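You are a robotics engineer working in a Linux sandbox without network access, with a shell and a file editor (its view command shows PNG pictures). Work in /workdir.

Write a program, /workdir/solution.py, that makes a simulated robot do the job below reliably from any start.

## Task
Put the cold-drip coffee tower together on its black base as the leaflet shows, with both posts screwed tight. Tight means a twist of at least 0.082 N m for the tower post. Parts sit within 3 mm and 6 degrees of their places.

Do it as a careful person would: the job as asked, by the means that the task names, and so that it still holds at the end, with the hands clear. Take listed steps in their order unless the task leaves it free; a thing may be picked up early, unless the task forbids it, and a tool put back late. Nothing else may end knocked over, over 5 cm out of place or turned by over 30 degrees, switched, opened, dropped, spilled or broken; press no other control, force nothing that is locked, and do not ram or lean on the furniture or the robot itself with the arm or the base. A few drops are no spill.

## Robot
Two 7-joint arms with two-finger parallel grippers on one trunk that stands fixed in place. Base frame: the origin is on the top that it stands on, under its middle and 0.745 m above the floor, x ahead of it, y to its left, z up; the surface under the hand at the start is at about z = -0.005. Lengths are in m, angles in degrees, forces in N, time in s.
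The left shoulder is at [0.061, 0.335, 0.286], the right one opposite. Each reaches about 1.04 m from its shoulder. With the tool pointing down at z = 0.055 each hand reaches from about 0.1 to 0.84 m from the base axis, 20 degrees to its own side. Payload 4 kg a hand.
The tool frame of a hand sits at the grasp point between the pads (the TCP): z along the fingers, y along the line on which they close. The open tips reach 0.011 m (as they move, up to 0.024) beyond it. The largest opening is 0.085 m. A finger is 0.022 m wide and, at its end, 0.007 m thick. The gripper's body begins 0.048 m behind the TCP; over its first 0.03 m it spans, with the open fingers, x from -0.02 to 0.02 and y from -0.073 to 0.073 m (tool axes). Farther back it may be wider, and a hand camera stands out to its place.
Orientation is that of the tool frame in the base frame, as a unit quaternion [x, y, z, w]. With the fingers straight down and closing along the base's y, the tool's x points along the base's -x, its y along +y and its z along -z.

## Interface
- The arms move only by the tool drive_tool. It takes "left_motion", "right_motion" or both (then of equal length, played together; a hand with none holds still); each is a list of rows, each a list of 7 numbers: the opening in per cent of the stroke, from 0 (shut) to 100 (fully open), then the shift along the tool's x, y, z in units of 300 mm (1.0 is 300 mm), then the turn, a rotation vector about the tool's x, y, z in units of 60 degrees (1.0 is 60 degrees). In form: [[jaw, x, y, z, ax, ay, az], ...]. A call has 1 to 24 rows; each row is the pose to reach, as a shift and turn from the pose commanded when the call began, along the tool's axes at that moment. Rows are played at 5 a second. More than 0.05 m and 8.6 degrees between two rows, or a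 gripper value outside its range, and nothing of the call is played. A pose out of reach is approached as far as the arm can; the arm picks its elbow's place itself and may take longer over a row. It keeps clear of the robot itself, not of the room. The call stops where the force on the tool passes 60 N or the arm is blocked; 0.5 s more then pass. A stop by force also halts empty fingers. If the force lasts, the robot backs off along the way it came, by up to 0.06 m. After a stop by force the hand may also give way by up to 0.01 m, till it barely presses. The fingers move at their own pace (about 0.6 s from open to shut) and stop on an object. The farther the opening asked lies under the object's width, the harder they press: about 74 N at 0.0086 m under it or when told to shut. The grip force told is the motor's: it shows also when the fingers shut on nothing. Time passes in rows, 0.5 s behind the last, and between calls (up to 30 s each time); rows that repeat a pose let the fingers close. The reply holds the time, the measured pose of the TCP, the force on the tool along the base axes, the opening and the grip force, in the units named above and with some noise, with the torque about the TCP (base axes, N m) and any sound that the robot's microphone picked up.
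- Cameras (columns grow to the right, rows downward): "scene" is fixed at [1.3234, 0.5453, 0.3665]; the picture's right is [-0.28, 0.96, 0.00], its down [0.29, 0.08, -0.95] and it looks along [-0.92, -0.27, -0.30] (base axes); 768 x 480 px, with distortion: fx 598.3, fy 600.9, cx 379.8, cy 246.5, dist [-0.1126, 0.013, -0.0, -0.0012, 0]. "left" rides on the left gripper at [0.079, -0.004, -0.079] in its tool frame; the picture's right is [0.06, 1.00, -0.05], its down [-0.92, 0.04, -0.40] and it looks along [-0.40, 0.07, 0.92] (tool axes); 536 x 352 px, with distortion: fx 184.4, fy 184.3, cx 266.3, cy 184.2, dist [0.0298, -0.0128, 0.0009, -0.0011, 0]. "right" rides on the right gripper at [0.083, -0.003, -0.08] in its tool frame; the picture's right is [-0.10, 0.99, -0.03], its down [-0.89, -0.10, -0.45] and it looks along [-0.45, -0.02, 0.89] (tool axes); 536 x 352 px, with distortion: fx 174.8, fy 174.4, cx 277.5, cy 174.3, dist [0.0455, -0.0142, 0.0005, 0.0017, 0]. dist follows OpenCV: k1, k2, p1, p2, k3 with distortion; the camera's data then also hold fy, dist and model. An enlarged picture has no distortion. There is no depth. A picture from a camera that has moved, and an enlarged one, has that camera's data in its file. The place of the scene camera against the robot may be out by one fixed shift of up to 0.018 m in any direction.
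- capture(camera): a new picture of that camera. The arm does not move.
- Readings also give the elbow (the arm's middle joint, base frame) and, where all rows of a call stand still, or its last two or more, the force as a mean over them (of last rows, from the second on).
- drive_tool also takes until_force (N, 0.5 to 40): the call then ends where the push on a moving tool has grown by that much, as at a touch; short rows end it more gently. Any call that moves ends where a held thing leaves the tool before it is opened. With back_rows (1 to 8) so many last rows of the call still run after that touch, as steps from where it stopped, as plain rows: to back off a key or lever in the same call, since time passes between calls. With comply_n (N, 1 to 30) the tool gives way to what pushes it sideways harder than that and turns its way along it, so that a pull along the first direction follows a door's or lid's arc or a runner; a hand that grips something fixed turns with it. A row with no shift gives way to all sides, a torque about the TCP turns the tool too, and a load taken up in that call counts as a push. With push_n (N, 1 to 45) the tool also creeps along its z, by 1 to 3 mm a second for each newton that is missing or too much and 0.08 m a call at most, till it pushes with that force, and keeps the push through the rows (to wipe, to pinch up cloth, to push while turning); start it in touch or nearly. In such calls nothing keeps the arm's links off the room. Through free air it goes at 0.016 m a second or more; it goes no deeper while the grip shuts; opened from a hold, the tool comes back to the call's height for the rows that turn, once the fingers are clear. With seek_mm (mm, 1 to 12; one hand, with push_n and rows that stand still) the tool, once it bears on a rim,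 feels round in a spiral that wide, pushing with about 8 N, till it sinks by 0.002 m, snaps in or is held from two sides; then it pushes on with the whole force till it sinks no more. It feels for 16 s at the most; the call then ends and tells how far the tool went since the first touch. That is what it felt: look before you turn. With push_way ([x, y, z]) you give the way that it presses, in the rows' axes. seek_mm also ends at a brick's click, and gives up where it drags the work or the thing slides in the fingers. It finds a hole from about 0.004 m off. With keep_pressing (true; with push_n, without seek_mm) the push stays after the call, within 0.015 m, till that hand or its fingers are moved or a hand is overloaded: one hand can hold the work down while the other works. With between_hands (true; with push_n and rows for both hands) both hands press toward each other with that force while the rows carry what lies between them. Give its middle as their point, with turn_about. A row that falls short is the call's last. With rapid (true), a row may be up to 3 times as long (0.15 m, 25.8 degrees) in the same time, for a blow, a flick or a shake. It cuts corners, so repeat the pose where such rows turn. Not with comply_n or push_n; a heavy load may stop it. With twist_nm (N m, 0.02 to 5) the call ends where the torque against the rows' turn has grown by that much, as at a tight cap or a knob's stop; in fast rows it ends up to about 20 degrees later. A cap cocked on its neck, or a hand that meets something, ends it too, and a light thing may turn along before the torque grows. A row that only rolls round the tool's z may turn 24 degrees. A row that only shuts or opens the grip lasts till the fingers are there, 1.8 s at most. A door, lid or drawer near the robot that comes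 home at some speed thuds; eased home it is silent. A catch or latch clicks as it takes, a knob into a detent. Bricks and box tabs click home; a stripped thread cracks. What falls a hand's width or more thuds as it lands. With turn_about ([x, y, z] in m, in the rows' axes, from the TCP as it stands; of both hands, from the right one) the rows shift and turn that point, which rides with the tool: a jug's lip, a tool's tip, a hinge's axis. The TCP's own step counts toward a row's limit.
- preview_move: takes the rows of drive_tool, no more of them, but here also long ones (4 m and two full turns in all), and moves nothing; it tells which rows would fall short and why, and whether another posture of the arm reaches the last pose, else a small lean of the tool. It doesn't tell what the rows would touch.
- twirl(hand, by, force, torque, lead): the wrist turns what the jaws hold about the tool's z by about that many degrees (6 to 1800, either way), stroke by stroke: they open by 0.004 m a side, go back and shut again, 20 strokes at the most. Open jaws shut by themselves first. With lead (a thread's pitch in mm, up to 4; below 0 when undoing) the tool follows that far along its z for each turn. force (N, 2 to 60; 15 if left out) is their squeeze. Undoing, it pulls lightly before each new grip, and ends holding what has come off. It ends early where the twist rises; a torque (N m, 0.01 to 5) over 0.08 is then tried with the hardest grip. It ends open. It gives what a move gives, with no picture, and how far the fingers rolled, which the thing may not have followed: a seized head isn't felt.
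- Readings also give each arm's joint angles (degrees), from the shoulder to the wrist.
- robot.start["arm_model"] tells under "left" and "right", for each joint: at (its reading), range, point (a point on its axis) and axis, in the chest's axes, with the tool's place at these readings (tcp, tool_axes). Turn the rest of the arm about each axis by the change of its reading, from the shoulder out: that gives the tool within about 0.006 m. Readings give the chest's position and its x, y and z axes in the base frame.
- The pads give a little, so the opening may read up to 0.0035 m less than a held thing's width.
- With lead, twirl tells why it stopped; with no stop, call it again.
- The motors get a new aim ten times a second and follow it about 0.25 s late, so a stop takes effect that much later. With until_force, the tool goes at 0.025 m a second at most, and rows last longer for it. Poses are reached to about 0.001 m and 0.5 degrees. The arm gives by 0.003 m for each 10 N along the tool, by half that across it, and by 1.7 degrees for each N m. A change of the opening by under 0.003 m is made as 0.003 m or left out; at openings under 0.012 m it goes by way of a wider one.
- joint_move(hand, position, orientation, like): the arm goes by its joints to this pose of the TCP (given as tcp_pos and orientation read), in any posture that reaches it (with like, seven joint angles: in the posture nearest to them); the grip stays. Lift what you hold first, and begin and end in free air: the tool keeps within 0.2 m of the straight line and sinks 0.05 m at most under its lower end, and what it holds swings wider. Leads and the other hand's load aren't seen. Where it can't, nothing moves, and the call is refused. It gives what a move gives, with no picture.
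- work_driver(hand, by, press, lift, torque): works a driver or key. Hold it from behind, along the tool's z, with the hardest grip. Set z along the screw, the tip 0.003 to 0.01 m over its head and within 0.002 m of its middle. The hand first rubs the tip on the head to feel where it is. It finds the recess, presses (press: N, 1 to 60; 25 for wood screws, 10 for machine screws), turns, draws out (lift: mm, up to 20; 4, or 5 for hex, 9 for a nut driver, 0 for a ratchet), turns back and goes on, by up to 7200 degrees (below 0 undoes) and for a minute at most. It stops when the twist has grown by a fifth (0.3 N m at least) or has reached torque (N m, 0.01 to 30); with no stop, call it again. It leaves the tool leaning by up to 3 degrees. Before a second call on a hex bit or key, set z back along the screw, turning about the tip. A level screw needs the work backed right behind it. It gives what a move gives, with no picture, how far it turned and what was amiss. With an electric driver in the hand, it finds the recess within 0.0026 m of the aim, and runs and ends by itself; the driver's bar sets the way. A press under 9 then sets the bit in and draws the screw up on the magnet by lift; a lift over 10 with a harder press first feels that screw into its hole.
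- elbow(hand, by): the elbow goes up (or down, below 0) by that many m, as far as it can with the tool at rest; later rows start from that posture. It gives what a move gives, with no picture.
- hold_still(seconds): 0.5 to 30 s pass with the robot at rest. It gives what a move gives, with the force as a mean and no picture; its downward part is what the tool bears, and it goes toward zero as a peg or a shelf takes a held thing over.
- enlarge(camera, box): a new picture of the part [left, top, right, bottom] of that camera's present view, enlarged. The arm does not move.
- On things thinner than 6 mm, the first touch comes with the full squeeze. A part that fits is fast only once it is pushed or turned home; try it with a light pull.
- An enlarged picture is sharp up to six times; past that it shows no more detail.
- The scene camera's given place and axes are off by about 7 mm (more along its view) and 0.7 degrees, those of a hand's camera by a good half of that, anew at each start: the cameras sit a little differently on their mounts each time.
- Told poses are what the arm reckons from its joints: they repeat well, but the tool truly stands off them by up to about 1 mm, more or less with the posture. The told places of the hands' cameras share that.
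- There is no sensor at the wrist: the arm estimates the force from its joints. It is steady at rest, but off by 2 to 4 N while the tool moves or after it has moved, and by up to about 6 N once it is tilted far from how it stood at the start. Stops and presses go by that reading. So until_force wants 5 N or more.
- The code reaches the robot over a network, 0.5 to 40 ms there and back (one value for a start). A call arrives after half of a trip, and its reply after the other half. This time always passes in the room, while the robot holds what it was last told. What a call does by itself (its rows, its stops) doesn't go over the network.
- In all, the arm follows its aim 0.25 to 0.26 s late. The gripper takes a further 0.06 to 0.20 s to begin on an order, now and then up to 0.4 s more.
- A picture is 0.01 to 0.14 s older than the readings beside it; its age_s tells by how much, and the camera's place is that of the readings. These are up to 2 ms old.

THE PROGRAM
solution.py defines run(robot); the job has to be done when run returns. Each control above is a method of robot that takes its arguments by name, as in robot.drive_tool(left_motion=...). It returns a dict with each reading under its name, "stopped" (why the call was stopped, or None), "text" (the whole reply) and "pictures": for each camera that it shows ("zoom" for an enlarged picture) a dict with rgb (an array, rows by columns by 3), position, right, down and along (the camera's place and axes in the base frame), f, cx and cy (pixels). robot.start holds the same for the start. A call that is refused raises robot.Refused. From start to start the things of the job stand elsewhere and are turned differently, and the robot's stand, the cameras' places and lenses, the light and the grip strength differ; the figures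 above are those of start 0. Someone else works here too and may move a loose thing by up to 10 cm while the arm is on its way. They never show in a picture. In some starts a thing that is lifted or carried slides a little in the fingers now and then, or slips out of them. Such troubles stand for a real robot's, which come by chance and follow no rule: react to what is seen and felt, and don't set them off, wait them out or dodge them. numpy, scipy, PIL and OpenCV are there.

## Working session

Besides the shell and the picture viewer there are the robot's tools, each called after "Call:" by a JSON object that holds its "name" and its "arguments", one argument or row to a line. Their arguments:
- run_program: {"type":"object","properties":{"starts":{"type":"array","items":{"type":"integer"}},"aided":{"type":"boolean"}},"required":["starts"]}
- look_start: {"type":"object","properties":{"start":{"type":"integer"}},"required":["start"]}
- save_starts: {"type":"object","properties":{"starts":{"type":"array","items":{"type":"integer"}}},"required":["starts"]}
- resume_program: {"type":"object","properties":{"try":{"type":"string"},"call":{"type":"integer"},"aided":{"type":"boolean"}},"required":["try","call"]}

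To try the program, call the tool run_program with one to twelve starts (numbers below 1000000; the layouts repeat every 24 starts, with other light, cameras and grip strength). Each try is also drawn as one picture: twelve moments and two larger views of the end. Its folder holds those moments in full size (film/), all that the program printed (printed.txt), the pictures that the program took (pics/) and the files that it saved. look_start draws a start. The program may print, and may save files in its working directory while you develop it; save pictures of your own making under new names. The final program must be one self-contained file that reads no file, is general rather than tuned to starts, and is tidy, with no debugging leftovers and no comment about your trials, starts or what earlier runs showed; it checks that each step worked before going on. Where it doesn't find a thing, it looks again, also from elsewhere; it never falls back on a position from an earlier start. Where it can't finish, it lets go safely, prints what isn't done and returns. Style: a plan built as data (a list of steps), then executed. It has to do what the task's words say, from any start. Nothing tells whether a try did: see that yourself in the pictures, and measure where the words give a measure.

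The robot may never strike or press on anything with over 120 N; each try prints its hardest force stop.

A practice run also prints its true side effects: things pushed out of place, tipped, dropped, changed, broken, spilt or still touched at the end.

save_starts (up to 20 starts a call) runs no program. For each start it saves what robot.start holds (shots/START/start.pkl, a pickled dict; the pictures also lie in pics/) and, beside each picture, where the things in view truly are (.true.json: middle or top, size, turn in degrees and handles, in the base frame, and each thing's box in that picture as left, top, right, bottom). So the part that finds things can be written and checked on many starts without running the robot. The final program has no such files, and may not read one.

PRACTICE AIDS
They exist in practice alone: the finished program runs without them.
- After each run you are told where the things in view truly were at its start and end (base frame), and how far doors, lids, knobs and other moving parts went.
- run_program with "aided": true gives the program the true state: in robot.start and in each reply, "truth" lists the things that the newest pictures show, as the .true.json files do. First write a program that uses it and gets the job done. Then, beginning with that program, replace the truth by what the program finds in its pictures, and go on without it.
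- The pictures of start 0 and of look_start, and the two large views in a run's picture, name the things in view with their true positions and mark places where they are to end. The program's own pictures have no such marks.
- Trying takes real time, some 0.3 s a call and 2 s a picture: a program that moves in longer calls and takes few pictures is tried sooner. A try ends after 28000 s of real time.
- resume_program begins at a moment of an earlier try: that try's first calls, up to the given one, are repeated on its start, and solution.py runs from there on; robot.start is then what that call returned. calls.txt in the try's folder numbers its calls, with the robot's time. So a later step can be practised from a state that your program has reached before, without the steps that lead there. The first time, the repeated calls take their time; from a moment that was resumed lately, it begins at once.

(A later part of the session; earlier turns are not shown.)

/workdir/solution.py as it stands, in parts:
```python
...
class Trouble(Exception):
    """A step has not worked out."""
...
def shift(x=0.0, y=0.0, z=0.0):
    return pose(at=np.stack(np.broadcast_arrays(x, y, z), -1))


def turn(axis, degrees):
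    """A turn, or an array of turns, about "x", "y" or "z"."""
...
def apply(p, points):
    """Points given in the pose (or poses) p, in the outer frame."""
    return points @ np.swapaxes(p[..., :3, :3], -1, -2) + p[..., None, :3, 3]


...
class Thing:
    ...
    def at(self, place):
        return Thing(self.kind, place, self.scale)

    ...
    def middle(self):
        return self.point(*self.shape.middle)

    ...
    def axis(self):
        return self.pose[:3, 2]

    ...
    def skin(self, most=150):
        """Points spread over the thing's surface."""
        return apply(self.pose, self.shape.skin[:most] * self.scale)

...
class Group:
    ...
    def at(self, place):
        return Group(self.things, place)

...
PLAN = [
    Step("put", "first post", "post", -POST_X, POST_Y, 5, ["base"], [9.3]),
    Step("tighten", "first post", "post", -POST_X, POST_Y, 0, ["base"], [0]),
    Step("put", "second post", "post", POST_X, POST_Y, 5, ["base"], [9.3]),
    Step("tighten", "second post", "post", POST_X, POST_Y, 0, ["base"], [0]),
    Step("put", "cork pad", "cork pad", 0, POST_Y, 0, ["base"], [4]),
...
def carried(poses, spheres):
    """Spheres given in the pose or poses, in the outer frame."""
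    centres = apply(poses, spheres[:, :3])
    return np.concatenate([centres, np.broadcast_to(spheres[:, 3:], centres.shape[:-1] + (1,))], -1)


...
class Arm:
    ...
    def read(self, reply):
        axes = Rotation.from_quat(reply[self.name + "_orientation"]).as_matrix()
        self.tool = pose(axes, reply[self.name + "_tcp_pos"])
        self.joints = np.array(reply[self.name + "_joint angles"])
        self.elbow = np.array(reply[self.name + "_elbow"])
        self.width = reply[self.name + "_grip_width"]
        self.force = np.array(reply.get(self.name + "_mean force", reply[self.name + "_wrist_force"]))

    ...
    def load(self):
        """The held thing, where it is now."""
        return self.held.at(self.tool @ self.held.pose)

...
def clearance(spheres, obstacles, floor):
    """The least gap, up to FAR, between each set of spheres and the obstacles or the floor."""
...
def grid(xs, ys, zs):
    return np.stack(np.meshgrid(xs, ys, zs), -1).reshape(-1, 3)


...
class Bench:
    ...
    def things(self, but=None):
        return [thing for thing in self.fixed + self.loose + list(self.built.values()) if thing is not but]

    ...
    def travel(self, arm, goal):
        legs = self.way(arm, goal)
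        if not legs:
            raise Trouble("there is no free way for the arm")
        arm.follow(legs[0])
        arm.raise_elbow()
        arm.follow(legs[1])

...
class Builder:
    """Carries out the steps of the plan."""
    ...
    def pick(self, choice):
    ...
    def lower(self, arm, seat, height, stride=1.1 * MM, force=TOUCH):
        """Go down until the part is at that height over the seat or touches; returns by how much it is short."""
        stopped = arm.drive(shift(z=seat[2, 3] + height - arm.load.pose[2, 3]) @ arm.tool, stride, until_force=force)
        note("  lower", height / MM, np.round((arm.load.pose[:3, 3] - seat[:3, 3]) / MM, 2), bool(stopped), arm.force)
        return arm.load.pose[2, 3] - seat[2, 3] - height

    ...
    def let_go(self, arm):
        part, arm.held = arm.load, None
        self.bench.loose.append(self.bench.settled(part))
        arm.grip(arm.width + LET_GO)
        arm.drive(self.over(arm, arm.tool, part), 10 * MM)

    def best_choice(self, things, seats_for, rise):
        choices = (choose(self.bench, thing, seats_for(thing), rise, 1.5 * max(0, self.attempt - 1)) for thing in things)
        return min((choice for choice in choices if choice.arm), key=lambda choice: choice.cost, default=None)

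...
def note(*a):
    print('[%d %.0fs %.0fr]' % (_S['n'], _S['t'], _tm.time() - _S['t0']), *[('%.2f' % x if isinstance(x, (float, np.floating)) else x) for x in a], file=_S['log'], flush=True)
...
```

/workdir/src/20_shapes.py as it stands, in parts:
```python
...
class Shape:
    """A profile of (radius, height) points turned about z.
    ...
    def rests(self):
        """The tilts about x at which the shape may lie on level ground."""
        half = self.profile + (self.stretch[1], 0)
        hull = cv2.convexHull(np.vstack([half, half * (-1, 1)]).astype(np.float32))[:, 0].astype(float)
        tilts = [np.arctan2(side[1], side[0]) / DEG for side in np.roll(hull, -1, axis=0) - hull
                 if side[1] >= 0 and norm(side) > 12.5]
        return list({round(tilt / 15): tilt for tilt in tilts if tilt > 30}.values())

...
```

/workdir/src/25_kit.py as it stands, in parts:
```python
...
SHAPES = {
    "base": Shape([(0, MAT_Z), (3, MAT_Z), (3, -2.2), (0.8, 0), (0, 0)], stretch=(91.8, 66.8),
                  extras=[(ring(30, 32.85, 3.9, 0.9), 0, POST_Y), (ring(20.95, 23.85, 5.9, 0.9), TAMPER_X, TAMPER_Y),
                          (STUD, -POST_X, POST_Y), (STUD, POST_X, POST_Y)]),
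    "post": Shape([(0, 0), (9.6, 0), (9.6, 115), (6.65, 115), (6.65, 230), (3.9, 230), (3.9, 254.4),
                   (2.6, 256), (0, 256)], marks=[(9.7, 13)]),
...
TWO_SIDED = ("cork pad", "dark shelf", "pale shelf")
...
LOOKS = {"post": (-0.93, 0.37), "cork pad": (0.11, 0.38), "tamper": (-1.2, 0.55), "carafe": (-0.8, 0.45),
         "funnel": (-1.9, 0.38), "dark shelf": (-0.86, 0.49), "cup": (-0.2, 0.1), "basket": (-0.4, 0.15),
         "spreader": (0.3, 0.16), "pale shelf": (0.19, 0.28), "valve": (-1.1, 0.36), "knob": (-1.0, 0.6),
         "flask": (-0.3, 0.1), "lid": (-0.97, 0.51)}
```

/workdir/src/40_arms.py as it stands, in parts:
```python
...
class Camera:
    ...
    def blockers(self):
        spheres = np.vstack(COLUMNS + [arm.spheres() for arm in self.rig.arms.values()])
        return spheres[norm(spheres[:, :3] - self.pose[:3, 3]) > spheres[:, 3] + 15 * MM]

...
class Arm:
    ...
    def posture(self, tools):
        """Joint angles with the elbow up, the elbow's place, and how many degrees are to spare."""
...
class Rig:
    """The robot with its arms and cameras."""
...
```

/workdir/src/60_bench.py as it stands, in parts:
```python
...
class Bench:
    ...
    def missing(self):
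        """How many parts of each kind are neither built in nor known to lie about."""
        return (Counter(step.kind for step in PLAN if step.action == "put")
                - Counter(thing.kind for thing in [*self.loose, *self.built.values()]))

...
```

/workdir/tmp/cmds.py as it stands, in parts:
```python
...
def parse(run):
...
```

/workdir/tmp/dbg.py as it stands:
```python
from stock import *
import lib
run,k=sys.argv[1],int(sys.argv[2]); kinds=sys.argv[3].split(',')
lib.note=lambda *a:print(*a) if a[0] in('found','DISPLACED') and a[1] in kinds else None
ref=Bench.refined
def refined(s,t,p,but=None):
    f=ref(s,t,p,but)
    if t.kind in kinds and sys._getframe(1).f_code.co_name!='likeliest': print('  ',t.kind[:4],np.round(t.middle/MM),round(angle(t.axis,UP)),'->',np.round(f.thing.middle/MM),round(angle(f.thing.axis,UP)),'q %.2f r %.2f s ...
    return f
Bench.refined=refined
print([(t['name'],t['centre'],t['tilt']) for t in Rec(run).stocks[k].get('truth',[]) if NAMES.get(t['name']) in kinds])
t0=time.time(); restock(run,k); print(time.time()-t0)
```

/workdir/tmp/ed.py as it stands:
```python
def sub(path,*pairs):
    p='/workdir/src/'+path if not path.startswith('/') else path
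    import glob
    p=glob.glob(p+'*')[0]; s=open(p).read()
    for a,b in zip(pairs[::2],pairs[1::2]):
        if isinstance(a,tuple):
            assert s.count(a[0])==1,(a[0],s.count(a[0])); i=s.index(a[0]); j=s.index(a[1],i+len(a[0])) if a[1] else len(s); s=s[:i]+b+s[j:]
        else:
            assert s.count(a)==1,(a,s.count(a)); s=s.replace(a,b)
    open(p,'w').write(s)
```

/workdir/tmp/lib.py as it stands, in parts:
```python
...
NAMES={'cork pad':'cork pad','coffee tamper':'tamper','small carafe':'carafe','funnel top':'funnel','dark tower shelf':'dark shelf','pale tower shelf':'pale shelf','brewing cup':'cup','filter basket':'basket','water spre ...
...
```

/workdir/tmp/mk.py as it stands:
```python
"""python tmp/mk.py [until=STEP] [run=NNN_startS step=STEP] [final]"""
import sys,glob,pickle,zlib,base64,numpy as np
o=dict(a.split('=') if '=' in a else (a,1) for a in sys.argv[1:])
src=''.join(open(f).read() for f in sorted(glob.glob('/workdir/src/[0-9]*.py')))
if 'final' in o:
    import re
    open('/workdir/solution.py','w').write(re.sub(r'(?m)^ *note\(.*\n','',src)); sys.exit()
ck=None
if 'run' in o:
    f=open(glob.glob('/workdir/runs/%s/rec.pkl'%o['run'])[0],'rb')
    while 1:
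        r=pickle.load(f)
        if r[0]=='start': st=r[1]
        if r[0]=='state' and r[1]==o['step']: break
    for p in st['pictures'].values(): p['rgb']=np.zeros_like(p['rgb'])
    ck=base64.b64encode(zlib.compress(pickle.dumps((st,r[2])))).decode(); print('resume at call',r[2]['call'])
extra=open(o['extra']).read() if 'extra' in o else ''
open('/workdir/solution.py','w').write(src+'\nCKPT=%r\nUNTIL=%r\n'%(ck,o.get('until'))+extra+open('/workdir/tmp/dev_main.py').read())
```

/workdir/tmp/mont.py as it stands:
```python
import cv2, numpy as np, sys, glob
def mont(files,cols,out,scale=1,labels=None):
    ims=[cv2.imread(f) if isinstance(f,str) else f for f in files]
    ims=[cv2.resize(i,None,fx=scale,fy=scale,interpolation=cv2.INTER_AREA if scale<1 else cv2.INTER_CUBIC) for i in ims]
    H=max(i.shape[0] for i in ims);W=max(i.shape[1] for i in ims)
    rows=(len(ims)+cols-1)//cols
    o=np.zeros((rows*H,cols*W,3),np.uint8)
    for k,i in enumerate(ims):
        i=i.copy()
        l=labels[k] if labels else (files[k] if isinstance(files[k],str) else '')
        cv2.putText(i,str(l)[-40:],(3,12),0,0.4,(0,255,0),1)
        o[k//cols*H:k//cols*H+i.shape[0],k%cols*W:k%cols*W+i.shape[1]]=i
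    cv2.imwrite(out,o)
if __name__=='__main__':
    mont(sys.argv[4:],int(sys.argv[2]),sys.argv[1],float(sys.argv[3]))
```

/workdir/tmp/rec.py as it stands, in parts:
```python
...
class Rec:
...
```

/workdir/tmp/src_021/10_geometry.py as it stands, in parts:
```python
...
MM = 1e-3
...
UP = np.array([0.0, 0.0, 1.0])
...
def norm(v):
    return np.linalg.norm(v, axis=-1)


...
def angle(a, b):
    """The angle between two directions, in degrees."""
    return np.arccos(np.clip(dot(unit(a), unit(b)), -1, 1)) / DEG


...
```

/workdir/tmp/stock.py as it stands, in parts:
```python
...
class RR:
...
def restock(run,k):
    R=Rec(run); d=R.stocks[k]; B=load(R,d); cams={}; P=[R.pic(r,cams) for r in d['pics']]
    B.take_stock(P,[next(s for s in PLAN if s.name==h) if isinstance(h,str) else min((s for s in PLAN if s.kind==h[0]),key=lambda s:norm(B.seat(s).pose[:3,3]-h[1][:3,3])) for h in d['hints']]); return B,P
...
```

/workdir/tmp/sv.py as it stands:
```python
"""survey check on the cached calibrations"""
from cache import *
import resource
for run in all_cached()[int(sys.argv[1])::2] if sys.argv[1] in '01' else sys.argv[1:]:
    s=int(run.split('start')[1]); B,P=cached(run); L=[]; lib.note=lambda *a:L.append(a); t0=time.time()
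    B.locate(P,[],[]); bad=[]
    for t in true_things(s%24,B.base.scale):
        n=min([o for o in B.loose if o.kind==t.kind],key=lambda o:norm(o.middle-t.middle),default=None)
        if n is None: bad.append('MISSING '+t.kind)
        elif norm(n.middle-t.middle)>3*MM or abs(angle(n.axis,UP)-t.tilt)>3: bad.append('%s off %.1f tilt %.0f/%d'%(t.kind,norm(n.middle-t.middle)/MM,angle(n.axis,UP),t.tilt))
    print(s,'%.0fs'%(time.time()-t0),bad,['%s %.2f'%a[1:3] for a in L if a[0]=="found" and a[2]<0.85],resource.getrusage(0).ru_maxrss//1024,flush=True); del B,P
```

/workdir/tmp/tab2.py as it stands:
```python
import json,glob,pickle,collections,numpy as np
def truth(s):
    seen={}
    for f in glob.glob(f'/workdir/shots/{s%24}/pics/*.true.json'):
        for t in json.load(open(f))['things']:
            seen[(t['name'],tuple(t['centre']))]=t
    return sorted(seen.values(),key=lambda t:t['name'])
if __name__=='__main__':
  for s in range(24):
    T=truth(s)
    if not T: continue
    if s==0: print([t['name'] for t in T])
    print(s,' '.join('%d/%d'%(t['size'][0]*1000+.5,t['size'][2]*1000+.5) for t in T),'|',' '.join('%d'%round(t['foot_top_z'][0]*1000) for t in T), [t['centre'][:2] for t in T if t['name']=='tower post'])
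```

```bash
cd /workdir/tmp && cat sv0.txt sv1.txt; cat /tmp/bash_jobs.1000/9a91bbfd6f2e/stderr; python - <<'E'
from rec import *
for r in ('021_start12','021_start13','021_start14','021_start15','021_start16'): print(r,[(k,d['call']) for k,d in enumerate(Rec(r).stocks)])
E
```

```text
0 56s [] [] 700
10 53s [] [] 700
2 51s [] [] 700
3 51s [] [] 700
12 48s [] [] 700
14 56s [] [] 700
16 51s [] [] 700
19 59s [] [] 943
6 61s [] [] 943
8 63s [] [] 943
1 52s [] ['funnel 0.85'] 430
18 53s [] [] 510
20 57s [] ['lid 0.82'] 837
5 52s [] [] 837
13 47s [] [] 837
15 111s [] [] 916
17 69s [] ['lid 0.83', 'funnel 0.80'] 933
22 65s [] [] 933
7 64s [] [] 933
9 55s [] [] 933
021_start12 [(0, 227), (1, 333), (2, 463), (3, 757), (4, 916), (5, 1186), (6, 1297), (7, 1406), (8, 1512), (9, 1614), (10, 1759), (11, 1920), (12, 2063), (13, 2251), (14, 2357)]
021_start13 [(0, 388), (1, 613), (2, 809), (3, 973), (4, 1074), (5, 1175), (6, 1277), (7, 1378), (8, 1494), (9, 1648), (10, 1832), (11, 2002)]
021_start14 [(0, 227), (1, 607), (2, 712), (3, 814), (4, 918), (5, 1021), (6, 1205), (7, 1425)]
021_start15 [(0, 334), (1, 515), (2, 669), (3, 859), (4, 976), (5, 1121), (6, 1231), (7, 1341), (8, 1453), (9, 1566), (10, 1788), (11, 1976), (12, 2093), (13, 2325)]
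021_start16 [(0, 293), (1, 468), (2, 642), (3, 828), (4, 1001), (5, 1127), (6, 1311), (7, 1460), (8, 1644), (9, 1795), (10, 1932)]
```

```bash
cd /workdir/tmp && python - <<'E'
from ed import sub
sub('30_vision','sight, centres = points[shown] - eye, self.blockers[:, :3] - eye','sight, centres = np.float32(points[shown] - eye), np.float32(self.blockers[:, :3] - eye)')
E
cat > t2.py <<'E'
from stock import *
import lib,resource
def redo(run,k):
    L=[]; lib.note=lambda *a:L.append(a); T=Rec(run).stocks[k].get('truth',[]); t0=time.time(); B,P=restock(run,k); out=[]
    for t in T:
        kind=NAMES.get(t['name']); o=min([o for o in B.loose+list(B.built.values()) if o.kind==kind],key=lambda o:norm(o.middle-t['centre']),default=None)
        tilt=min(t['tilt'],180-t['tilt']) if kind in TWO_SIDED else t['tilt']
        if kind and (o is None or norm(o.middle-t['centre'])>3.5*MM or abs(angle(o.axis,UP)-tilt)>6): out.append(('WRONG',kind,t['centre'],t['tilt'],o and (np.round(o.middle/MM).tolist(),round(angle(o.axis,UP)))))
    print(run,k,'%.0fs'%(time.time()-t0),*out,['%s %.2f'%a[1:3] for a in L if a[0]=='found' and a[2]<0.83],[a[1] for a in L if a[0]=='DISPLACED'],dict(B.missing()),resource.getrusage(0).ru_maxrss//1024,flush=True)
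if __name__=='__main__':
  for a in sys.argv[1:]:
    r,s,k=a.split('/'); redo('%03d_start%s'%(int(r),s),int(k))
E
(timeout 570 python t2.py 21/12/0 21/12/2 21/15/0 21/16/0 21/14/1 21/15/4 & timeout 570 python t2.py 21/15/5 21/13/5 21/13/4; wait)
```

```text
021_start15 5 17s [] [] {} 1030
021_start12 0 23s [] [] {} 1130
021_start12 2 11s [] [] {} 1130
021_start13 5 83s ('WRONG', 'spreader', [0.039, 0.429, 0.007], 0, ([37.0, 431.0, 4.0], 0)) ['spreader 0.68'] [] {} 1095
021_start13 4 33s ['spreader 0.77'] [] {} 1095
```

```bash
cd /workdir/tmp && (timeout 100 python -u dbg.py 021_start15 0 post 2>&1 | head -20 & timeout 400 python t2.py 21/14/1 21/15/4; wait)
```

```text
[('tower post', [0.483, -0.077, 0.154], 0), ('tower post', [0.398, 0.023, 0.15], 0)]
   post [483. -78. 154.] 0 -> [483. -77. 155.] 0 q 1.11 r 0.99 seen 7.0 OV
   post [ 73.  61. 121.] 0 -> [ 76.  59. 122.] 0 q 0.47 r 0.44 seen 1.4 
   post [499. -91. 121.] 0 -> [496. -90. 122.] 0 q 0.39 r 0.07 seen 5.8 OV
   post [ 13.  55. 129.] 0 -> [ 12.  57. 130.] 1 q 0.24 r -0.03 seen 0.9 
   post [ 25.  61. 129.] 0 -> [ 26.  65. 131.] 1 q 0.45 r 0.05 seen 1.2 
   post [ -5.  55. 129.] 0 -> [ -3.  58. 129.] 1 q 0.26 r 0.04 seen 0.8 
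   post [ 73.  61. 121.] 0 -> [ 76.  59. 122.] 0 q 0.47 r 0.44 seen 1.4 
   post [499. -91. 121.] 0 -> [496. -90. 122.] 0 q 0.39 r 0.07 seen 5.8 OV
   post [ 13.  55. 129.] 0 -> [ 12.  57. 130.] 1 q 0.24 r -0.03 seen 0.9 
   post [ 25.  61. 129.] 0 -> [ 26.  65. 131.] 1 q 0.45 r 0.05 seen 1.2 
   post [ -5.  55. 129.] 0 -> [ -3.  58. 129.] 1 q 0.26 r 0.04 seen 0.8 
   post [470. -70. 146.] 12 -> [469. -71. 147.] 13 q 0.35 r 0.34 seen 7.5 OV
   post [494. -82. 136.] 12 -> [490. -81. 136.] 10 q 0.39 r 0.38 seen 7.6 OV
   post [506. -88. 121.] 0 -> [504. -87. 123.] 0 q 0.32 r -0.03 seen 6.0 OV
   post [500. -94. 149.] 0 -> [499. -92. 149.] 1 q 0.34 r 0.23 seen 6.8 
   post [506. -82. 146.] 12 -> [502. -77. 145.] 11 q 0.36 r 0.30 seen 7.7 
   post [ 346. -326.    2.] 90 -> [ 346. -327.    1.] 91 q 0.27 r 0.09 seen 5.3 
   post [ 340. -338.   10.] 90 -> [ 341. -340.    6.] 90 q 0.29 r 0.12 seen 5.2 
   post [ 364. -320.    2.] 90 -> [ 367. -320.    3.] 89 q 0.28 r 0.11 seen 5.5 
021_start14 1 94s ['spreader 0.82'] [] {} 887
021_start15 4 216s ('WRONG', 'funnel', [0.565, 0.118, 0.029], 90, None) ['basket 0.77'] ['funnel', 'carafe'] {'funnel': 1} 1073
```

```bash
cd /workdir/tmp && python - <<'E'
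from ed import sub
sub('25_kit',('''    "post": Shape(''','''    "cork pad"'''),'''    "post": Shape([(0, 16), (3.2, 16), (3.2, 0), (9.6, 0), (9.6, 115), (6.65, 115), (6.65, 230), (3.9, 230),
                   (3.9, 254.4), (2.6, 256), (0, 256)], marks=[(9.7, 13)]),
''','[(0, 0), (10.9, 0), (10.9, 17.7)','[(0, 19), (4.2, 19), (4.2, 0), (10.9, 0), (10.9, 17.7)')
E
python -c "
from lib import *
print({k:np.round(SHAPES[k].rests()).tolist() for k in LOOKS})"; (timeout 300 python t2.py 21/15/0 21/16/0 21/14/0 & timeout 300 python sv.py 021_start15 021_start8; wait)
```

```text
{'post': [90.0], 'cork pad': [180.0], 'tamper': [98.0, 180.0], 'carafe': [180.0, 90.0], 'funnel': [180.0], 'dark shelf': [180.0], 'cup': [180.0, 54.0, 90.0], 'basket': [180.0, 83.0], 'spreader': [180.0], 'pale shelf': [180.0], 'valve': [180.0, 58.0, 90.0], 'knob': [90.0], 'flask': [180.0, 44.0, 90.0], 'lid': [139.0, 180.0]}
021_start15 0 12s [] [] {} 945
021_start16 0 11s [] [] {} 945
021_start14 0 11s [] [] {} 945
15 107s [] [] 759
8 60s [] [] 759
```

```bash
cd /workdir/tmp && cat > topple.py <<'E'
# ===== practice: lay parts on their side or upside down before their step =====
P_TOP = 0.45
_D = dict(rng=None, used=set())
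def _topple_places(self, thing):
    bench, mat, rng = self.bench, self.bench.mat, _D['rng']
    spots = apply(mat.pose, grid(np.arange(-360, 361, 40), np.arange(-120, 121, 40), mat.shape.top + 4) * mat.scale)
    others = [o for o in bench.things(thing) if o is not mat]
    gaps = clearance(np.c_[spots + 10 * MM * UP, np.full(len(spots), min(thing.extent, 0.06) + 8 * MM)][:, None], others, -1)
    places = []
    for lean in ([110, 100] if thing.shape.top < 35 and thing.kind != 'knob' else [85, 65] if thing.kind != 'post' else [85, 60, 30]):
        tilted = [thing.at(turn("y", way)) for way in (lean, -lean)]
        poses = np.concatenate([turn("z", np.arange(0, 360, 10)) @ shift(*-p.middle[:2], -p.skin(None)[:, 2].min()) @ p.pose for p in tilted])
        for k in rng.permutation(np.flatnonzero(gaps > 0))[:6]:
            ps = shift(*spots[k]) @ poses
            ps = ps[clearance(carried(ps, np.pad(thing.shape.skin[:150] * thing.scale, ((0, 0), (0, 1)))), others, -1) > 8 * MM]
            if len(ps): places.append((ps, (110 - lean) / 8))
    return places
_carry0 = Builder.carry_out
def _carry1(self, step):
    if _D['rng'] is None: _D['rng'] = np.random.default_rng()
    if self.attempt >= 4:
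        gone = {step.name}
        for s in list(PLAN):
            if s.name in gone or gone & set(s.guides): gone.add(s.name); PLAN.remove(s)
        return note('GIVEN UP', gone)
    p = P_TOP.get(step.kind, 0) if isinstance(P_TOP, dict) else P_TOP * (0.6 if step.kind in ('post', 'knob') else 1)
    first = step.name not in _D['used']; _D['used'].add(step.name)
    if first and SHAPES[step.kind].round and step.kind != 'cork pad' and _D['rng'].random() < p:
        choice = self.best_choice([t for t in self.bench.loose if t.kind == step.kind and t.axis[2] > 0.9], lambda t: _topple_places(self, t), 0.06)
        if choice:
            try: self.pick(choice)
            except Trouble: _D['used'].discard(step.name); raise
            arm = choice.arm
            self.bench.travel(arm, shift(z=40 * MM) @ choice.seat @ choice.grasp.pose); self.lower(arm, choice.seat, 0, 3.3 * MM)
            note('DROP', step.kind, np.round(arm.load.middle / MM), round(angle(arm.load.axis, UP)))
            self.let_go(arm)
            raise Trouble('it has slipped out of the fingers (practice)')
    _carry0(self, step); note('DONE', step.action, step.name)
Builder.carry_out = _carry1
E
cd /workdir; cp -r src tmp/src_022; rm -rf runs/0{0,1}*/pics runs/021*/pics; python tmp/mk.py extra=tmp/topple.py && python -c "import ast;ast.parse(open('solution.py').read())"
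```

```text
(no output)
```

Call:
{"name": "run_program", "arguments": {
  "starts": [6,7,9,17,19,22],
  "aided": true
}}

```text
start 6: the program ran to its end; ended at 4126 s after 3984 calls; force stops 0; side effects: none; picture: runs/022_start6/film.png
truly, at the start (base frame, m): cork pad middle [0.623, -0.05, 0.01], turned -56.0 degrees; coffee tamper middle [0.545, 0.105, 0.03], turned 97.0 degrees; small carafe middle [0.248, 0.017, 0.036], turned 21.0 degrees; funnel top middle [0.46, 0.162, 0.013], turned 135.0 degrees; dark tower shelf middle [0.645, -0.179, 0.019], turned 130.0 degrees; pale tower shelf middle [0.706, -0.139, 0.019], turned -49.0 degrees; brewing cup middle [0.33, 0.133, 0.035], turned 114.0 degrees; filter basket middle [0.204, 0.277, 0.028], turned 13.0 degrees; water spreader middle [0.428, 0.266, 0.004], turned -84.0 degrees; post knob middle [0.721, -0.287, 0.016], turned 161.0 degrees; post knob middle [0.665, -0.285, 0.016], turned 74.0 degrees; drip valve middle [0.293, 0.268, 0.027], turned -74.0 degrees; water flask middle [0.149, 0.212, 0.044], turned -93.0 degrees; flask lid middle [0.165, 0.082, 0.018], turned 157.0 degrees; tower post middle [0.511, -0.239, 0.124], turned 74.0 degrees; tower post middle [0.57, -0.3, 0.124], turned -17.0 degrees
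truly, at the end (base frame, m): cork pad middle [0.424, -0.066, 0.029], turned -33.0 degrees; coffee tamper middle [0.429, 0.018, 0.049], turned 87.0 degrees; small carafe middle [0.423, -0.065, 0.068], turned -172.0 degrees; funnel top middle [0.423, -0.066, 0.102], turned -27.0 degrees; dark tower shelf middle [0.424, -0.065, 0.135], turned 133.0 degrees; pale tower shelf middle [0.424, -0.065, 0.243], turned -47.0 degrees; brewing cup middle [0.425, -0.065, 0.155], turned 43.0 degrees; filter basket middle [0.425, -0.066, 0.173], turned -32.0 degrees; water spreader middle [0.425, -0.066, 0.198], turned -107.0 degrees; post knob middle [0.541, 0.052, 0.014], turned -43.0 degrees; post knob middle [0.381, -0.019, 0.26], turned 114.0 degrees; drip valve middle [0.424, -0.065, 0.243], turned -104.0 degrees; water flask middle [0.424, -0.065, 0.29], turned -104.0 degrees; flask lid middle [0.424, -0.065, 0.337], turned 117.0 degrees; tower post middle [0.381, -0.02, 0.143], turned -1.0 degrees; tower post middle [0.466, -0.111, 0.143], turned -74.0 degrees
Could not put the second post: it has slipped out of the fingers.
Could not put the tamper: it has slipped out of the fingers.
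Could not put the carafe: it has slipped out of the fingers (practice).
Could not look over the bench: joint_move was refused: it found no way there; nothing moved.
Could not look over the bench: the arm does not reach there.
Could not put the carafe: the arm does not reach there.
Could not put the funnel: it has slipped out of the fingers (practice).
Could not put the basket: it has slipped out of the fingers (practice).
Could not put the spreader: it has slipped out of the fingers (practice).
Could not put the first knob: it has slipped out of the fingers (practice).
Could not put the second knob: it has slipped out of the fingers.
Could not put the second knob: there is no way to take it.
Could not put the second knob: there is no way to take it.
Could not put the second knob: there is no way to take it.
The tower is built.
calls 3983 sim 4126s real 5642s

start 7: the program ran to its end; ended at 2080 s after 1650 calls; force stops 0; side effects: none; picture: runs/022_start7/film.png
truly, at the start (base frame, m): cork pad middle [0.375, -0.123, 0.014], turned -46.0 degrees; coffee tamper middle [0.601, 0.098, 0.035], turned -111.0 degrees; small carafe middle [0.417, -0.185, 0.041], turned 23.0 degrees; funnel top middle [0.421, 0.112, 0.017], turned -131.0 degrees; dark tower shelf middle [0.748, -0.144, 0.023], turned 115.0 degrees; pale tower shelf middle [0.667, -0.209, 0.023], turned -64.0 degrees; brewing cup middle [0.186, 0.175, 0.04], turned -53.0 degrees; filter basket middle [0.295, 0.172, 0.033], turned -17.0 degrees; water spreader middle [0.353, 0.34, 0.016], turned -41.0 degrees; post knob middle [0.809, -0.162, 0.02], turned 47.0 degrees; post knob middle [0.612, -0.085, 0.02], turned -108.0 degrees; drip valve middle [0.312, 0.264, 0.032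], turned 20.0 degrees; water flask middle [0.38, 0.208, 0.049], turned 22.0 degrees; flask lid middle [0.304, 0.084, 0.022], turned 112.0 degrees; tower post middle [0.532, -0.257, 0.135], turned 2.0 degrees; tower post middle [0.578, -0.352, 0.135], turned 72.0 degrees
truly, at the end (base frame, m): cork pad middle [0.449, -0.069, 0.033], turned 59.0 degrees; coffee tamper middle [0.459, 0.019, 0.055], turned 30.0 degrees; small carafe middle [0.45, -0.069, 0.074], turned 85.0 degrees; funnel top middle [0.45, -0.069, 0.11], turned -51.0 degrees; dark tower shelf middle [0.449, -0.069, 0.146], turned 131.0 degrees; pale tower shelf middle [0.449, -0.068, 0.261], turned -49.0 degrees; brewing cup middle [0.449, -0.069, 0.167], turned -134.0 degrees; filter basket middle [0.45, -0.069, 0.186], turned 86.0 degrees; water spreader middle [0.45, -0.069, 0.213], turned -69.0 degrees; post knob middle [0.492, -0.119, 0.278], turned 34.0 degrees; post knob middle [0.405, -0.019, 0.278], turned -87.0 degrees; drip valve middle [0.449, -0.068, 0.26], turned 26.0 degrees; water flask middle [0.449, -0.068, 0.31], turned -30.0 degrees; flask lid middle [0.45, -0.068, 0.36], turned 81.0 degrees; tower post middle [0.406, -0.019, 0.155], turned -66.0 degrees; tower post middle [0.492, -0.119, 0.155], turned 2.0 degrees
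Could not put the tamper: it has slipped out of the fingers (practice).
Could not put the carafe: it has slipped out of the fingers (practice).
Could not put the funnel: it is not where it was.
Could not put the basket: it has slipped out of the fingers (practice).
Could not put the valve: it has slipped out of the fingers.
Could not put the flask: it has slipped out of the fingers.
The tower is built.
calls 1650 sim 2080s real 2952s

start 9: the program ran to its end; ended at 2368 s after 1932 calls; force stops 0; side effects: none; picture: runs/022_start9/film.png
truly, at the start (base frame, m): cork pad middle [0.631, 0.088, 0.007], turned 72.0 degrees; coffee tamper middle [0.557, 0.139, 0.027], turned -119.0 degrees; small carafe middle [0.374, -0.081, 0.033], turned -179.0 degrees; funnel top middle [0.353, 0.32, 0.01], turned -132.0 degrees; dark tower shelf middle [0.712, -0.034, 0.016], turned 145.0 degrees; pale tower shelf middle [0.649, -0.094, 0.016], turned -23.0 degrees; brewing cup middle [0.146, 0.282, 0.032], turned 67.0 degrees; filter basket middle [0.262, 0.405, 0.025], turned -62.0 degrees; water spreader middle [0.272, 0.312, 0.009], turned -124.0 degrees; post knob middle [0.272, 0.019, 0.013], turned -145.0 degrees; post knob middle [0.687, -0.228, 0.013], turned -21.0 degrees; drip valve middle [0.528, 0.227, 0.016], turned -140.0 degrees; water flask middle [0.206, 0.212, 0.041], turned -67.0 degrees; flask lid middle [0.355, 0.162, 0.015], turned -146.0 degrees; tower post middle [0.522, -0.139, 0.122], turned -53.0 degrees; tower post middle [0.598, -0.217, 0.122], turned -24.0 degrees
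truly, at the end (base frame, m): cork pad middle [0.428, 0.003, 0.026], turned -8.0 degrees; coffee tamper middle [0.426, 0.088, 0.046], turned -111.0 degrees; small carafe middle [0.428, 0.003, 0.065], turned 67.0 degrees; funnel top middle [0.428, 0.004, 0.099], turned 96.0 degrees; dark tower shelf middle [0.428, 0.003, 0.132], turned 139.0 degrees; pale tower shelf middle [0.428, 0.003, 0.241], turned -41.0 degrees; brewing cup middle [0.429, 0.003, 0.152], turned -52.0 degrees; filter basket middle [0.429, 0.003, 0.17], turned -160.0 degrees; water spreader middle [0.428, 0.003, 0.196], turned -19.0 degrees; post knob middle [0.38, 0.044, 0.258], turned -75.0 degrees; post knob middle [0.475, -0.038, 0.258], turned 8.0 degrees; drip valve middle [0.428, 0.003, 0.24], turned -171.0 degrees; water flask middle [0.429, 0.003, 0.288], turned -86.0 degrees; flask lid middle [0.428, 0.003, 0.335], turned 32.0 degrees; tower post middle [0.381, 0.044, 0.141], turned 170.0 degrees; tower post middle [0.475, -0.038, 0.141], turned -159.0 degrees
Could not put the tamper: it has slipped out of the fingers.
Could not put the carafe: it has slipped out of the fingers (practice).
Could not put the funnel: it has slipped out of the fingers (practice).
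Could not put the cup: it has slipped out of the fingers (practice).
Could not put the spreader: it has slipped out of the fingers (practice).
Could not put the pale shelf: it has slipped out of the fingers.
Could not put the flask: it has slipped out of the fingers (practice).
Could not put the lid: it has slipped out of the fingers (practice).
The tower is built.
calls 1932 sim 2368s real 3581s

start 17: the program ran to its end; ended at 3401 s after 2983 calls; force stops 0; side effects: none; picture: runs/022_start17/film.png
truly, at the start (base frame, m): cork pad middle [0.533, 0.2, 0.009], turned 107.0 degrees; coffee tamper middle [0.369, 0.242, 0.031], turned -120.0 degrees; small carafe middle [0.303, -0.026, 0.037], turned -19.0 degrees; funnel top middle [0.184, 0.309, 0.012], turned 43.0 degrees; dark tower shelf middle [0.692, -0.174, 0.02], turned -35.0 degrees; pale tower shelf middle [0.746, -0.103, 0.02], turned -32.0 degrees; brewing cup middle [0.412, 0.16, 0.036], turned -143.0 degrees; filter basket middle [0.596, 0.149, 0.026], turned 43.0 degrees; water spreader middle [0.206, 0.17, 0.013], turned 58.0 degrees; post knob middle [0.365, -0.057, 0.017], turned 172.0 degrees; post knob middle [0.545, -0.306, 0.009], turned 156.0 degrees; drip valve middle [0.428, 0.282, 0.029], turned 74.0 degrees; water flask middle [0.246, 0.108, 0.049], turned -13.0 degrees; flask lid middle [0.295, 0.373, 0.019], turned -87.0 degrees; tower post middle [0.549, -0.21, 0.129], turned -144.0 degrees; tower post middle [0.613, -0.27, 0.129], turned 143.0 degrees
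truly, at the end (base frame, m): cork pad middle [0.449, -0.036, 0.03], turned 123.0 degrees; coffee tamper middle [0.45, 0.05, 0.051], turned -31.0 degrees; small carafe middle [0.449, -0.036, 0.07], turned -70.0 degrees; funnel top middle [0.449, -0.036, 0.105], turned 115.0 degrees; dark tower shelf middle [0.448, -0.036, 0.14], turned 137.0 degrees; pale tower shelf middle [0.448, -0.036, 0.252], turned -44.0 degrees; brewing cup middle [0.448, -0.036, 0.16], turned 156.0 degrees; filter basket middle [0.449, -0.036, 0.179], turned -47.0 degrees; water spreader middle [0.449, -0.036, 0.205], turned 173.0 degrees; post knob middle [0.564, 0.092, 0.015], turned 71.0 degrees; post knob middle [0.402, 0.009, 0.269], turned 147.0 degrees; drip valve middle [0.449, -0.036, 0.251], turned 51.0 degrees; water flask middle [0.449, -0.035, 0.3], turned -43.0 degrees; flask lid middle [0.449, -0.034, 0.349], turned -117.0 degrees; tower post middle [0.401, 0.008, 0.149], turned -117.0 degrees; tower post middle [0.495, -0.08, 0.149], turned 164.0 degrees
Could not put the tamper: it has slipped out of the fingers (practice).
Could not put the carafe: it has slipped out of the fingers (practice).
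Could not put the spreader: it has slipped out of the fingers (practice).
Could not put the second knob: it has slipped out of the fingers (practice).
Could not look over the bench: joint_move was refused: it found no way there; nothing moved.
Could not put the second knob: there is no way to take it.
Could not put the second knob: there is no way to take it.
Could not put the second knob: there is no way to take it.
The tower is built.
calls 2982 sim 3401s real 4343s

start 19: the program ran to its end; ended at 447 s after 289 calls; force stops 0; side effects: none; picture: runs/022_start19/film.png
truly, at the start (base frame, m): cork pad middle [0.637, -0.007, 0.016], turned 29.0 degrees; coffee tamper middle [0.585, 0.032, 0.036], turned -68.0 degrees; small carafe middle [0.287, 0.037, 0.042], turned 63.0 degrees; funnel top middle [0.398, 0.298, 0.019], turned 72.0 degrees; dark tower shelf middle [0.635, -0.241, 0.024], turned 148.0 degrees; pale tower shelf middle [0.713, -0.163, 0.024], turned 116.0 degrees; brewing cup middle [0.167, 0.194, 0.041], turned 16.0 degrees; filter basket middle [0.379, 0.063, 0.034], turned -41.0 degrees; water spreader middle [0.303, 0.162, 0.018], turned 77.0 degrees; post knob middle [0.306, -0.075, 0.022], turned -144.0 degrees; post knob middle [0.607, -0.071, 0.022], turned -87.0 degrees; drip valve middle [0.228, 0.249, 0.029], turned -125.0 degrees; water flask middle [0.301, 0.36, 0.051], turned 45.0 degrees; flask lid middle [0.51, 0.066, 0.024], turned 171.0 degrees; tower post middle [0.505, -0.243, 0.135], turned -47.0 degrees; tower post middle [0.559, -0.34, 0.135], turned 91.0 degrees
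truly, at the end (base frame, m): cork pad middle [0.638, -0.008, 0.016], turned 29.0 degrees; coffee tamper middle [0.585, 0.031, 0.036], turned -68.0 degrees; small carafe middle [0.288, 0.036, 0.042], turned 63.0 degrees; funnel top middle [0.399, 0.297, 0.019], turned 72.0 degrees; dark tower shelf middle [0.636, -0.242, 0.024], turned 148.0 degrees; pale tower shelf middle [0.714, -0.164, 0.024], turned 116.0 degrees; brewing cup middle [0.167, 0.193, 0.041], turned 16.0 degrees; filter basket middle [0.38, 0.063, 0.034], turned -41.0 degrees; water spreader middle [0.304, 0.161, 0.018], turned 77.0 degrees; post knob middle [0.306, -0.076, 0.022], turned -144.0 degrees; post knob middle [0.607, -0.072, 0.022], turned -87.0 degrees; drip valve middle [0.228, 0.249, 0.029], turned -125.0 degrees; water flask middle [0.301, 0.359, 0.051], turned 45.0 degrees; flask lid middle [0.51, 0.065, 0.024], turned 171.0 degrees; tower post middle [0.388, -0.027, 0.155], turned 59.0 degrees; tower post middle [0.56, -0.341, 0.135], turned 91.0 degrees
Could not tighten the first post: joint_move was refused: it found no way there; nothing moved.
Could not look over the bench: the arm does not reach there.
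Could not look over the bench: joint_move was refused: it found no way there; nothing moved.
Could not look over the bench: the arm does not reach there.
Could not look over the bench: joint_move was refused: it found no way there; nothing moved.
Could not look over the bench: drive_tool was refused: row 1 steps farther than a row can; nothing moved.
Could not look over the bench: joint_move was refused: it found no way there; nothing moved.
Could not look over the bench: the arm does not reach there.
Could not look over the bench: joint_move was refused: it found no way there; nothing moved.
Stopped, as joint_move was refused: it found no way there; nothing moved. Not done: tighten the first post, put the second post, tighten the second post, put the cork pad, put the tamper, put the carafe, put the funnel, put the dark shelf, put the cup, put the basket, put the spreader, put the pale shelf, put the valve, put the first knob, put the second knob, put the flask, put the lid.
calls 283 sim 447s real 962s

start 22: the program ran to its end; ended at 1041 s after 811 calls; force stops 0; side effects: none; picture: runs/022_start22/film.png
truly, at the start (base frame, m): cork pad middle [0.279, 0.078, 0.007], turned 124.0 degrees; coffee tamper middle [0.609, 0.134, 0.019], turned -19.0 degrees; small carafe middle [0.137, 0.066, 0.028], turned 143.0 degrees; funnel top middle [0.454, 0.198, 0.01], turned 53.0 degrees; dark tower shelf middle [0.649, -0.162, 0.016], turned 129.0 degrees; pale tower shelf middle [0.734, -0.087, 0.016], turned 130.0 degrees; brewing cup middle [0.325, 0.226, 0.032], turned 126.0 degrees; filter basket middle [0.372, 0.273, 0.025], turned -47.0 degrees; water spreader middle [0.323, 0.344, 0.009], turned -162.0 degrees; post knob middle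 [0.658, -0.284, 0.013], turned 176.0 degrees; post knob middle [0.492, -0.152, 0.013], turned 95.0 degrees; drip valve middle [0.201, 0.294, 0.024], turned 139.0 degrees; water flask middle [0.176, 0.152, 0.041], turned -86.0 degrees; flask lid middle [0.361, 0.13, 0.015], turned -163.0 degrees; tower post middle [0.502, -0.187, 0.122], turned 56.0 degrees; tower post middle [0.594, -0.252, 0.122], turned 28.0 degrees
truly, at the end (base frame, m): cork pad middle [0.431, -0.024, 0.026], turned 53.0 degrees; coffee tamper middle [0.43, 0.061, 0.046], turned 98.0 degrees; small carafe middle [0.628, 0.022, 0.026], turned 150.0 degrees; funnel top middle [0.455, 0.197, 0.01], turned 53.0 degrees; dark tower shelf middle [0.65, -0.164, 0.016], turned 129.0 degrees; pale tower shelf middle [0.735, -0.088, 0.016], turned 130.0 degrees; brewing cup middle [0.326, 0.225, 0.032], turned 126.0 degrees; filter basket middle [0.373, 0.271, 0.025], turned -47.0 degrees; water spreader middle [0.324, 0.343, 0.009], turned -162.0 degrees; post knob middle [0.659, -0.286, 0.013], turned 176.0 degrees; post knob middle [0.493, -0.153, 0.013], turned 95.0 degrees; drip valve middle [0.202, 0.293, 0.024], turned 139.0 degrees; water flask middle [0.177, 0.15, 0.041], turned -86.0 degrees; flask lid middle [0.362, 0.129, 0.015], turned -163.0 degrees; tower post middle [0.384, 0.018, 0.142], turned -155.0 degrees; tower post middle [0.477, -0.067, 0.142], turned 177.0 degrees
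Could not put the tamper: it has slipped out of the fingers (practice).
Could not put the carafe: it has slipped out of the fingers (practice).
Could not look over the bench: joint_move was refused: it found no way there; nothing moved.
Could not look over the bench: the arm does not reach there.
Could not look over the bench: joint_move was refused: it found no way there; nothing moved.
Could not look over the bench: the arm does not reach there.
Could not look over the bench: joint_move was refused: it found no way there; nothing moved.
Could not look over the bench: joint_move was refused: it found no way there; nothing moved.
Could not look over the bench: the arm does not reach there.
Could not look over the bench: joint_move was refused: it found no way there; nothing moved.
Stopped, as joint_move was refused: it found no way there; nothing moved. Not done: put the carafe, put the funnel, put the dark shelf, put the cup, put the basket, put the spreader, put the pale shelf, put the valve, put the first knob, put the second knob, put the flask, put the lid.
calls 806 sim 1041s real 1779s
```

```bash
cd /workdir/tmp && cat > jj.py <<'E'
from cmds import *
from stock import *
run,h,a,b=sys.argv[1],sys.argv[2],int(sys.argv[3]),int(sys.argv[4])
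st=pickle.load(open(f'/workdir/runs/{run}/rec.pkl','rb'))[1]; arm=Rig(RR(st)).arms[h]; last=None
if a==0: print(np.round(st['arm_model'][h]['range']).tolist())
for n,name,k,r in parse(run):
    if a<=n<=b and (k.get('hand')==h or h+'_motion' in k):
        arm.read(r); j,e,sp=arm.posture(arm.tool)
        if last is None or abs(arm.joints-last).max()>12 or name!='drive_tool':
            print(n,name[:5],k.get(h+'_motion',[k.get('by','')])[0],np.round(arm.tool[:3,3],2),np.round(arm.joints).astype(int),np.round(j).astype(int),'dz %.0f'%((arm.elbow-e)[2]/MM),str(r.get('stopped') or '')[:60]); last=arm.joints
E
grep -E "TROUBLE|tighten" ../runs/022_start19/log.txt | head -4 | cut -c1-100; python jj.py 022_start19 left 0 235 | tail -32
```

```text
[146 152s 436r] tighten right
[174 346s 869r] TROUBLE tighten the first post joint_move was refused: it found no way there; nothin
[200 368s 890r] TROUBLE look over the bench the arm does not reach there
[203 377s 894r] TROUBLE look over the bench joint_move was refused: it found no way there; nothing m
[[-175.0, 175.0], [-126.0, 126.0], [-175.0, 175.0], [2.0, 145.0], [-175.0, 175.0], [-117.0, 117.0], [-175.0, 175.0]]
1 drive 1 [0.37 0.27 0.36] [115 -26  74  98  25  90 137] [ 11   1   0  96   0  83 169] dz -41 
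3 joint  [0.27 0.62 0.4 ] [-52   6   3  83   0  91  -6] [-54   6   0  83   0  91  -6] dz -0 
14 drive 21 [ 0.47 -0.    0.38] [ 32  35 -18  45  11 104 -90] [ 40  34   0  45   1 104 -84] dz -3 
26 drive 13 [ 0.46 -0.02  0.38] [ 26  36 -36  49  21 101 -12] [42 32  0 50  0 99  0] dz -14 
27 drive 12 [ 0.44 -0.04  0.38] [ 20  38 -58  53  34  99  71] [44 29  0 54  0 94 91] dz -34 
28 elbow 0.04408194927683961 [ 0.44 -0.04  0.38] [ 35  30 -19  54  10  94  85] [44 29  0 54  0 94 91] dz -4 
39 drive 6 [ 0.54 -0.13  0.35] [ 30  36 -22  55   7  68  91] [40 34  0 56 -9 69 99] dz -5 
49 drive 10 [0.37 0.11 0.38] [ 18  19 -25  74   6 100 107] [ 34  17   0  74  -1 100 114] dz -4 
59 drive 15 [0.42 0.38 0.39] [-7 12  2 78 -1 96 57] [-9 12  0 78 -1 96 56] dz 0 
60 drive 14 [0.27 0.62 0.4 ] [-29   6  29  84  -3  91  -2] [-54   6   0  83   0  91  -6] dz -0 
155 drive 18 [0.75 0.48 0.25] [-1 32 11 94 27  8 -4] [ -8  32   0  94  53  12 -28] dz -1 
156 drive 17 [ 0.54 -0.08  0.09] [-12  67 -60 100  50   9  22] [ 22  48   0 102  87 -40 -41] dz -111 
157 elbow 0.12096161160637768 [ 0.54 -0.08  0.09] [  0  55 -34 101 -73  17 133] [ 22  48   0 102  88 -41 -41] dz -33 
160 drive 8 [ 0.54 -0.08  0.05] [ -4  64 -42 100 -78   9 146] [ 22  54   0 101  81 -42 -32] dz -59 
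171 drive 18 [0.75 0.44 0.22] [-35  44 -48  94 -87 -34 133] [ -6  34   0  95  53   8 -25] dz -41 
172 drive 17 [0.27 0.62 0.4 ] [-111   19  -80   82 -161  -94  153] [-54   5   0  84   0  90  -6] dz -19 
173 elbow 0.028818350981361755 [0.27 0.62 0.4 ] [ -99   11  -56   82 -171  -91  164] [-54   6   0  84   0  91  -6] dz -5 
187 drive 20 [0.48 0.05 0.37] [   0   37  -59   61 -160  -93   70] [ 27  27   0  62 -12  92 -87] dz -35 
188 elbow 0.04512178713754555 [0.48 0.05 0.37] [   6   32  -41   61 -171  -92   78] [ 27  27   0  62 -12  92 -87] dz -16 
198 drive 13 [0.49 0.02 0.37] [   7   43  -68   52 -146 -102  149] [31 31  0 53 -7 96 -6] dz -51 
199 drive 12 [0.49 0.01 0.37] [  10   57 -102   49 -114 -117  175] [34 32  0 51 -4 97 31] dz -120 
201 drive 21 [0.27 0.62 0.4 ] [-108   37 -103   82 -143 -105  132] [-54   6   0  83   0  91  -6] dz -79 
202 elbow 0.089474876306723 [0.27 0.62 0.4 ] [ -94   10  -49   82 -172  -92  166] [-54   6   0  83   0  91  -6] dz -3 
213 drive 21 [0.48 0.   0.38] [  18   40  -53   48 -148 -103   65] [ 38  32   0  49   0  98 -98] dz -28 
214 elbow 0.03832055354354368 [0.48 0.   0.38] [  28   34  -22   49 -168  -99   75] [ 38  32   0  49   0  98 -98] dz -5 
225 drive 17 [ 0.42 -0.01  0.38] [   7   36  -74   68 -143  -93  166] [43 20  0 69 -1 84 13] dz -49 
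226 drive 16 [ 0.39 -0.02  0.37] [  11   60 -120   75 -108 -118  175] [46 16  0 76 -1 78 48] dz -190 
228 drive 22 [0.27 0.62 0.4 ] [-106   41 -107   82 -140 -107  128] [-54   6   0  83   0  91  -6] dz -95 
229 elbow 0.10490594415669928 [0.27 0.62 0.4 ] [ -94   10  -48   82 -173  -91  166] [-54   6   0  84   0  91  -6] dz -3 
```

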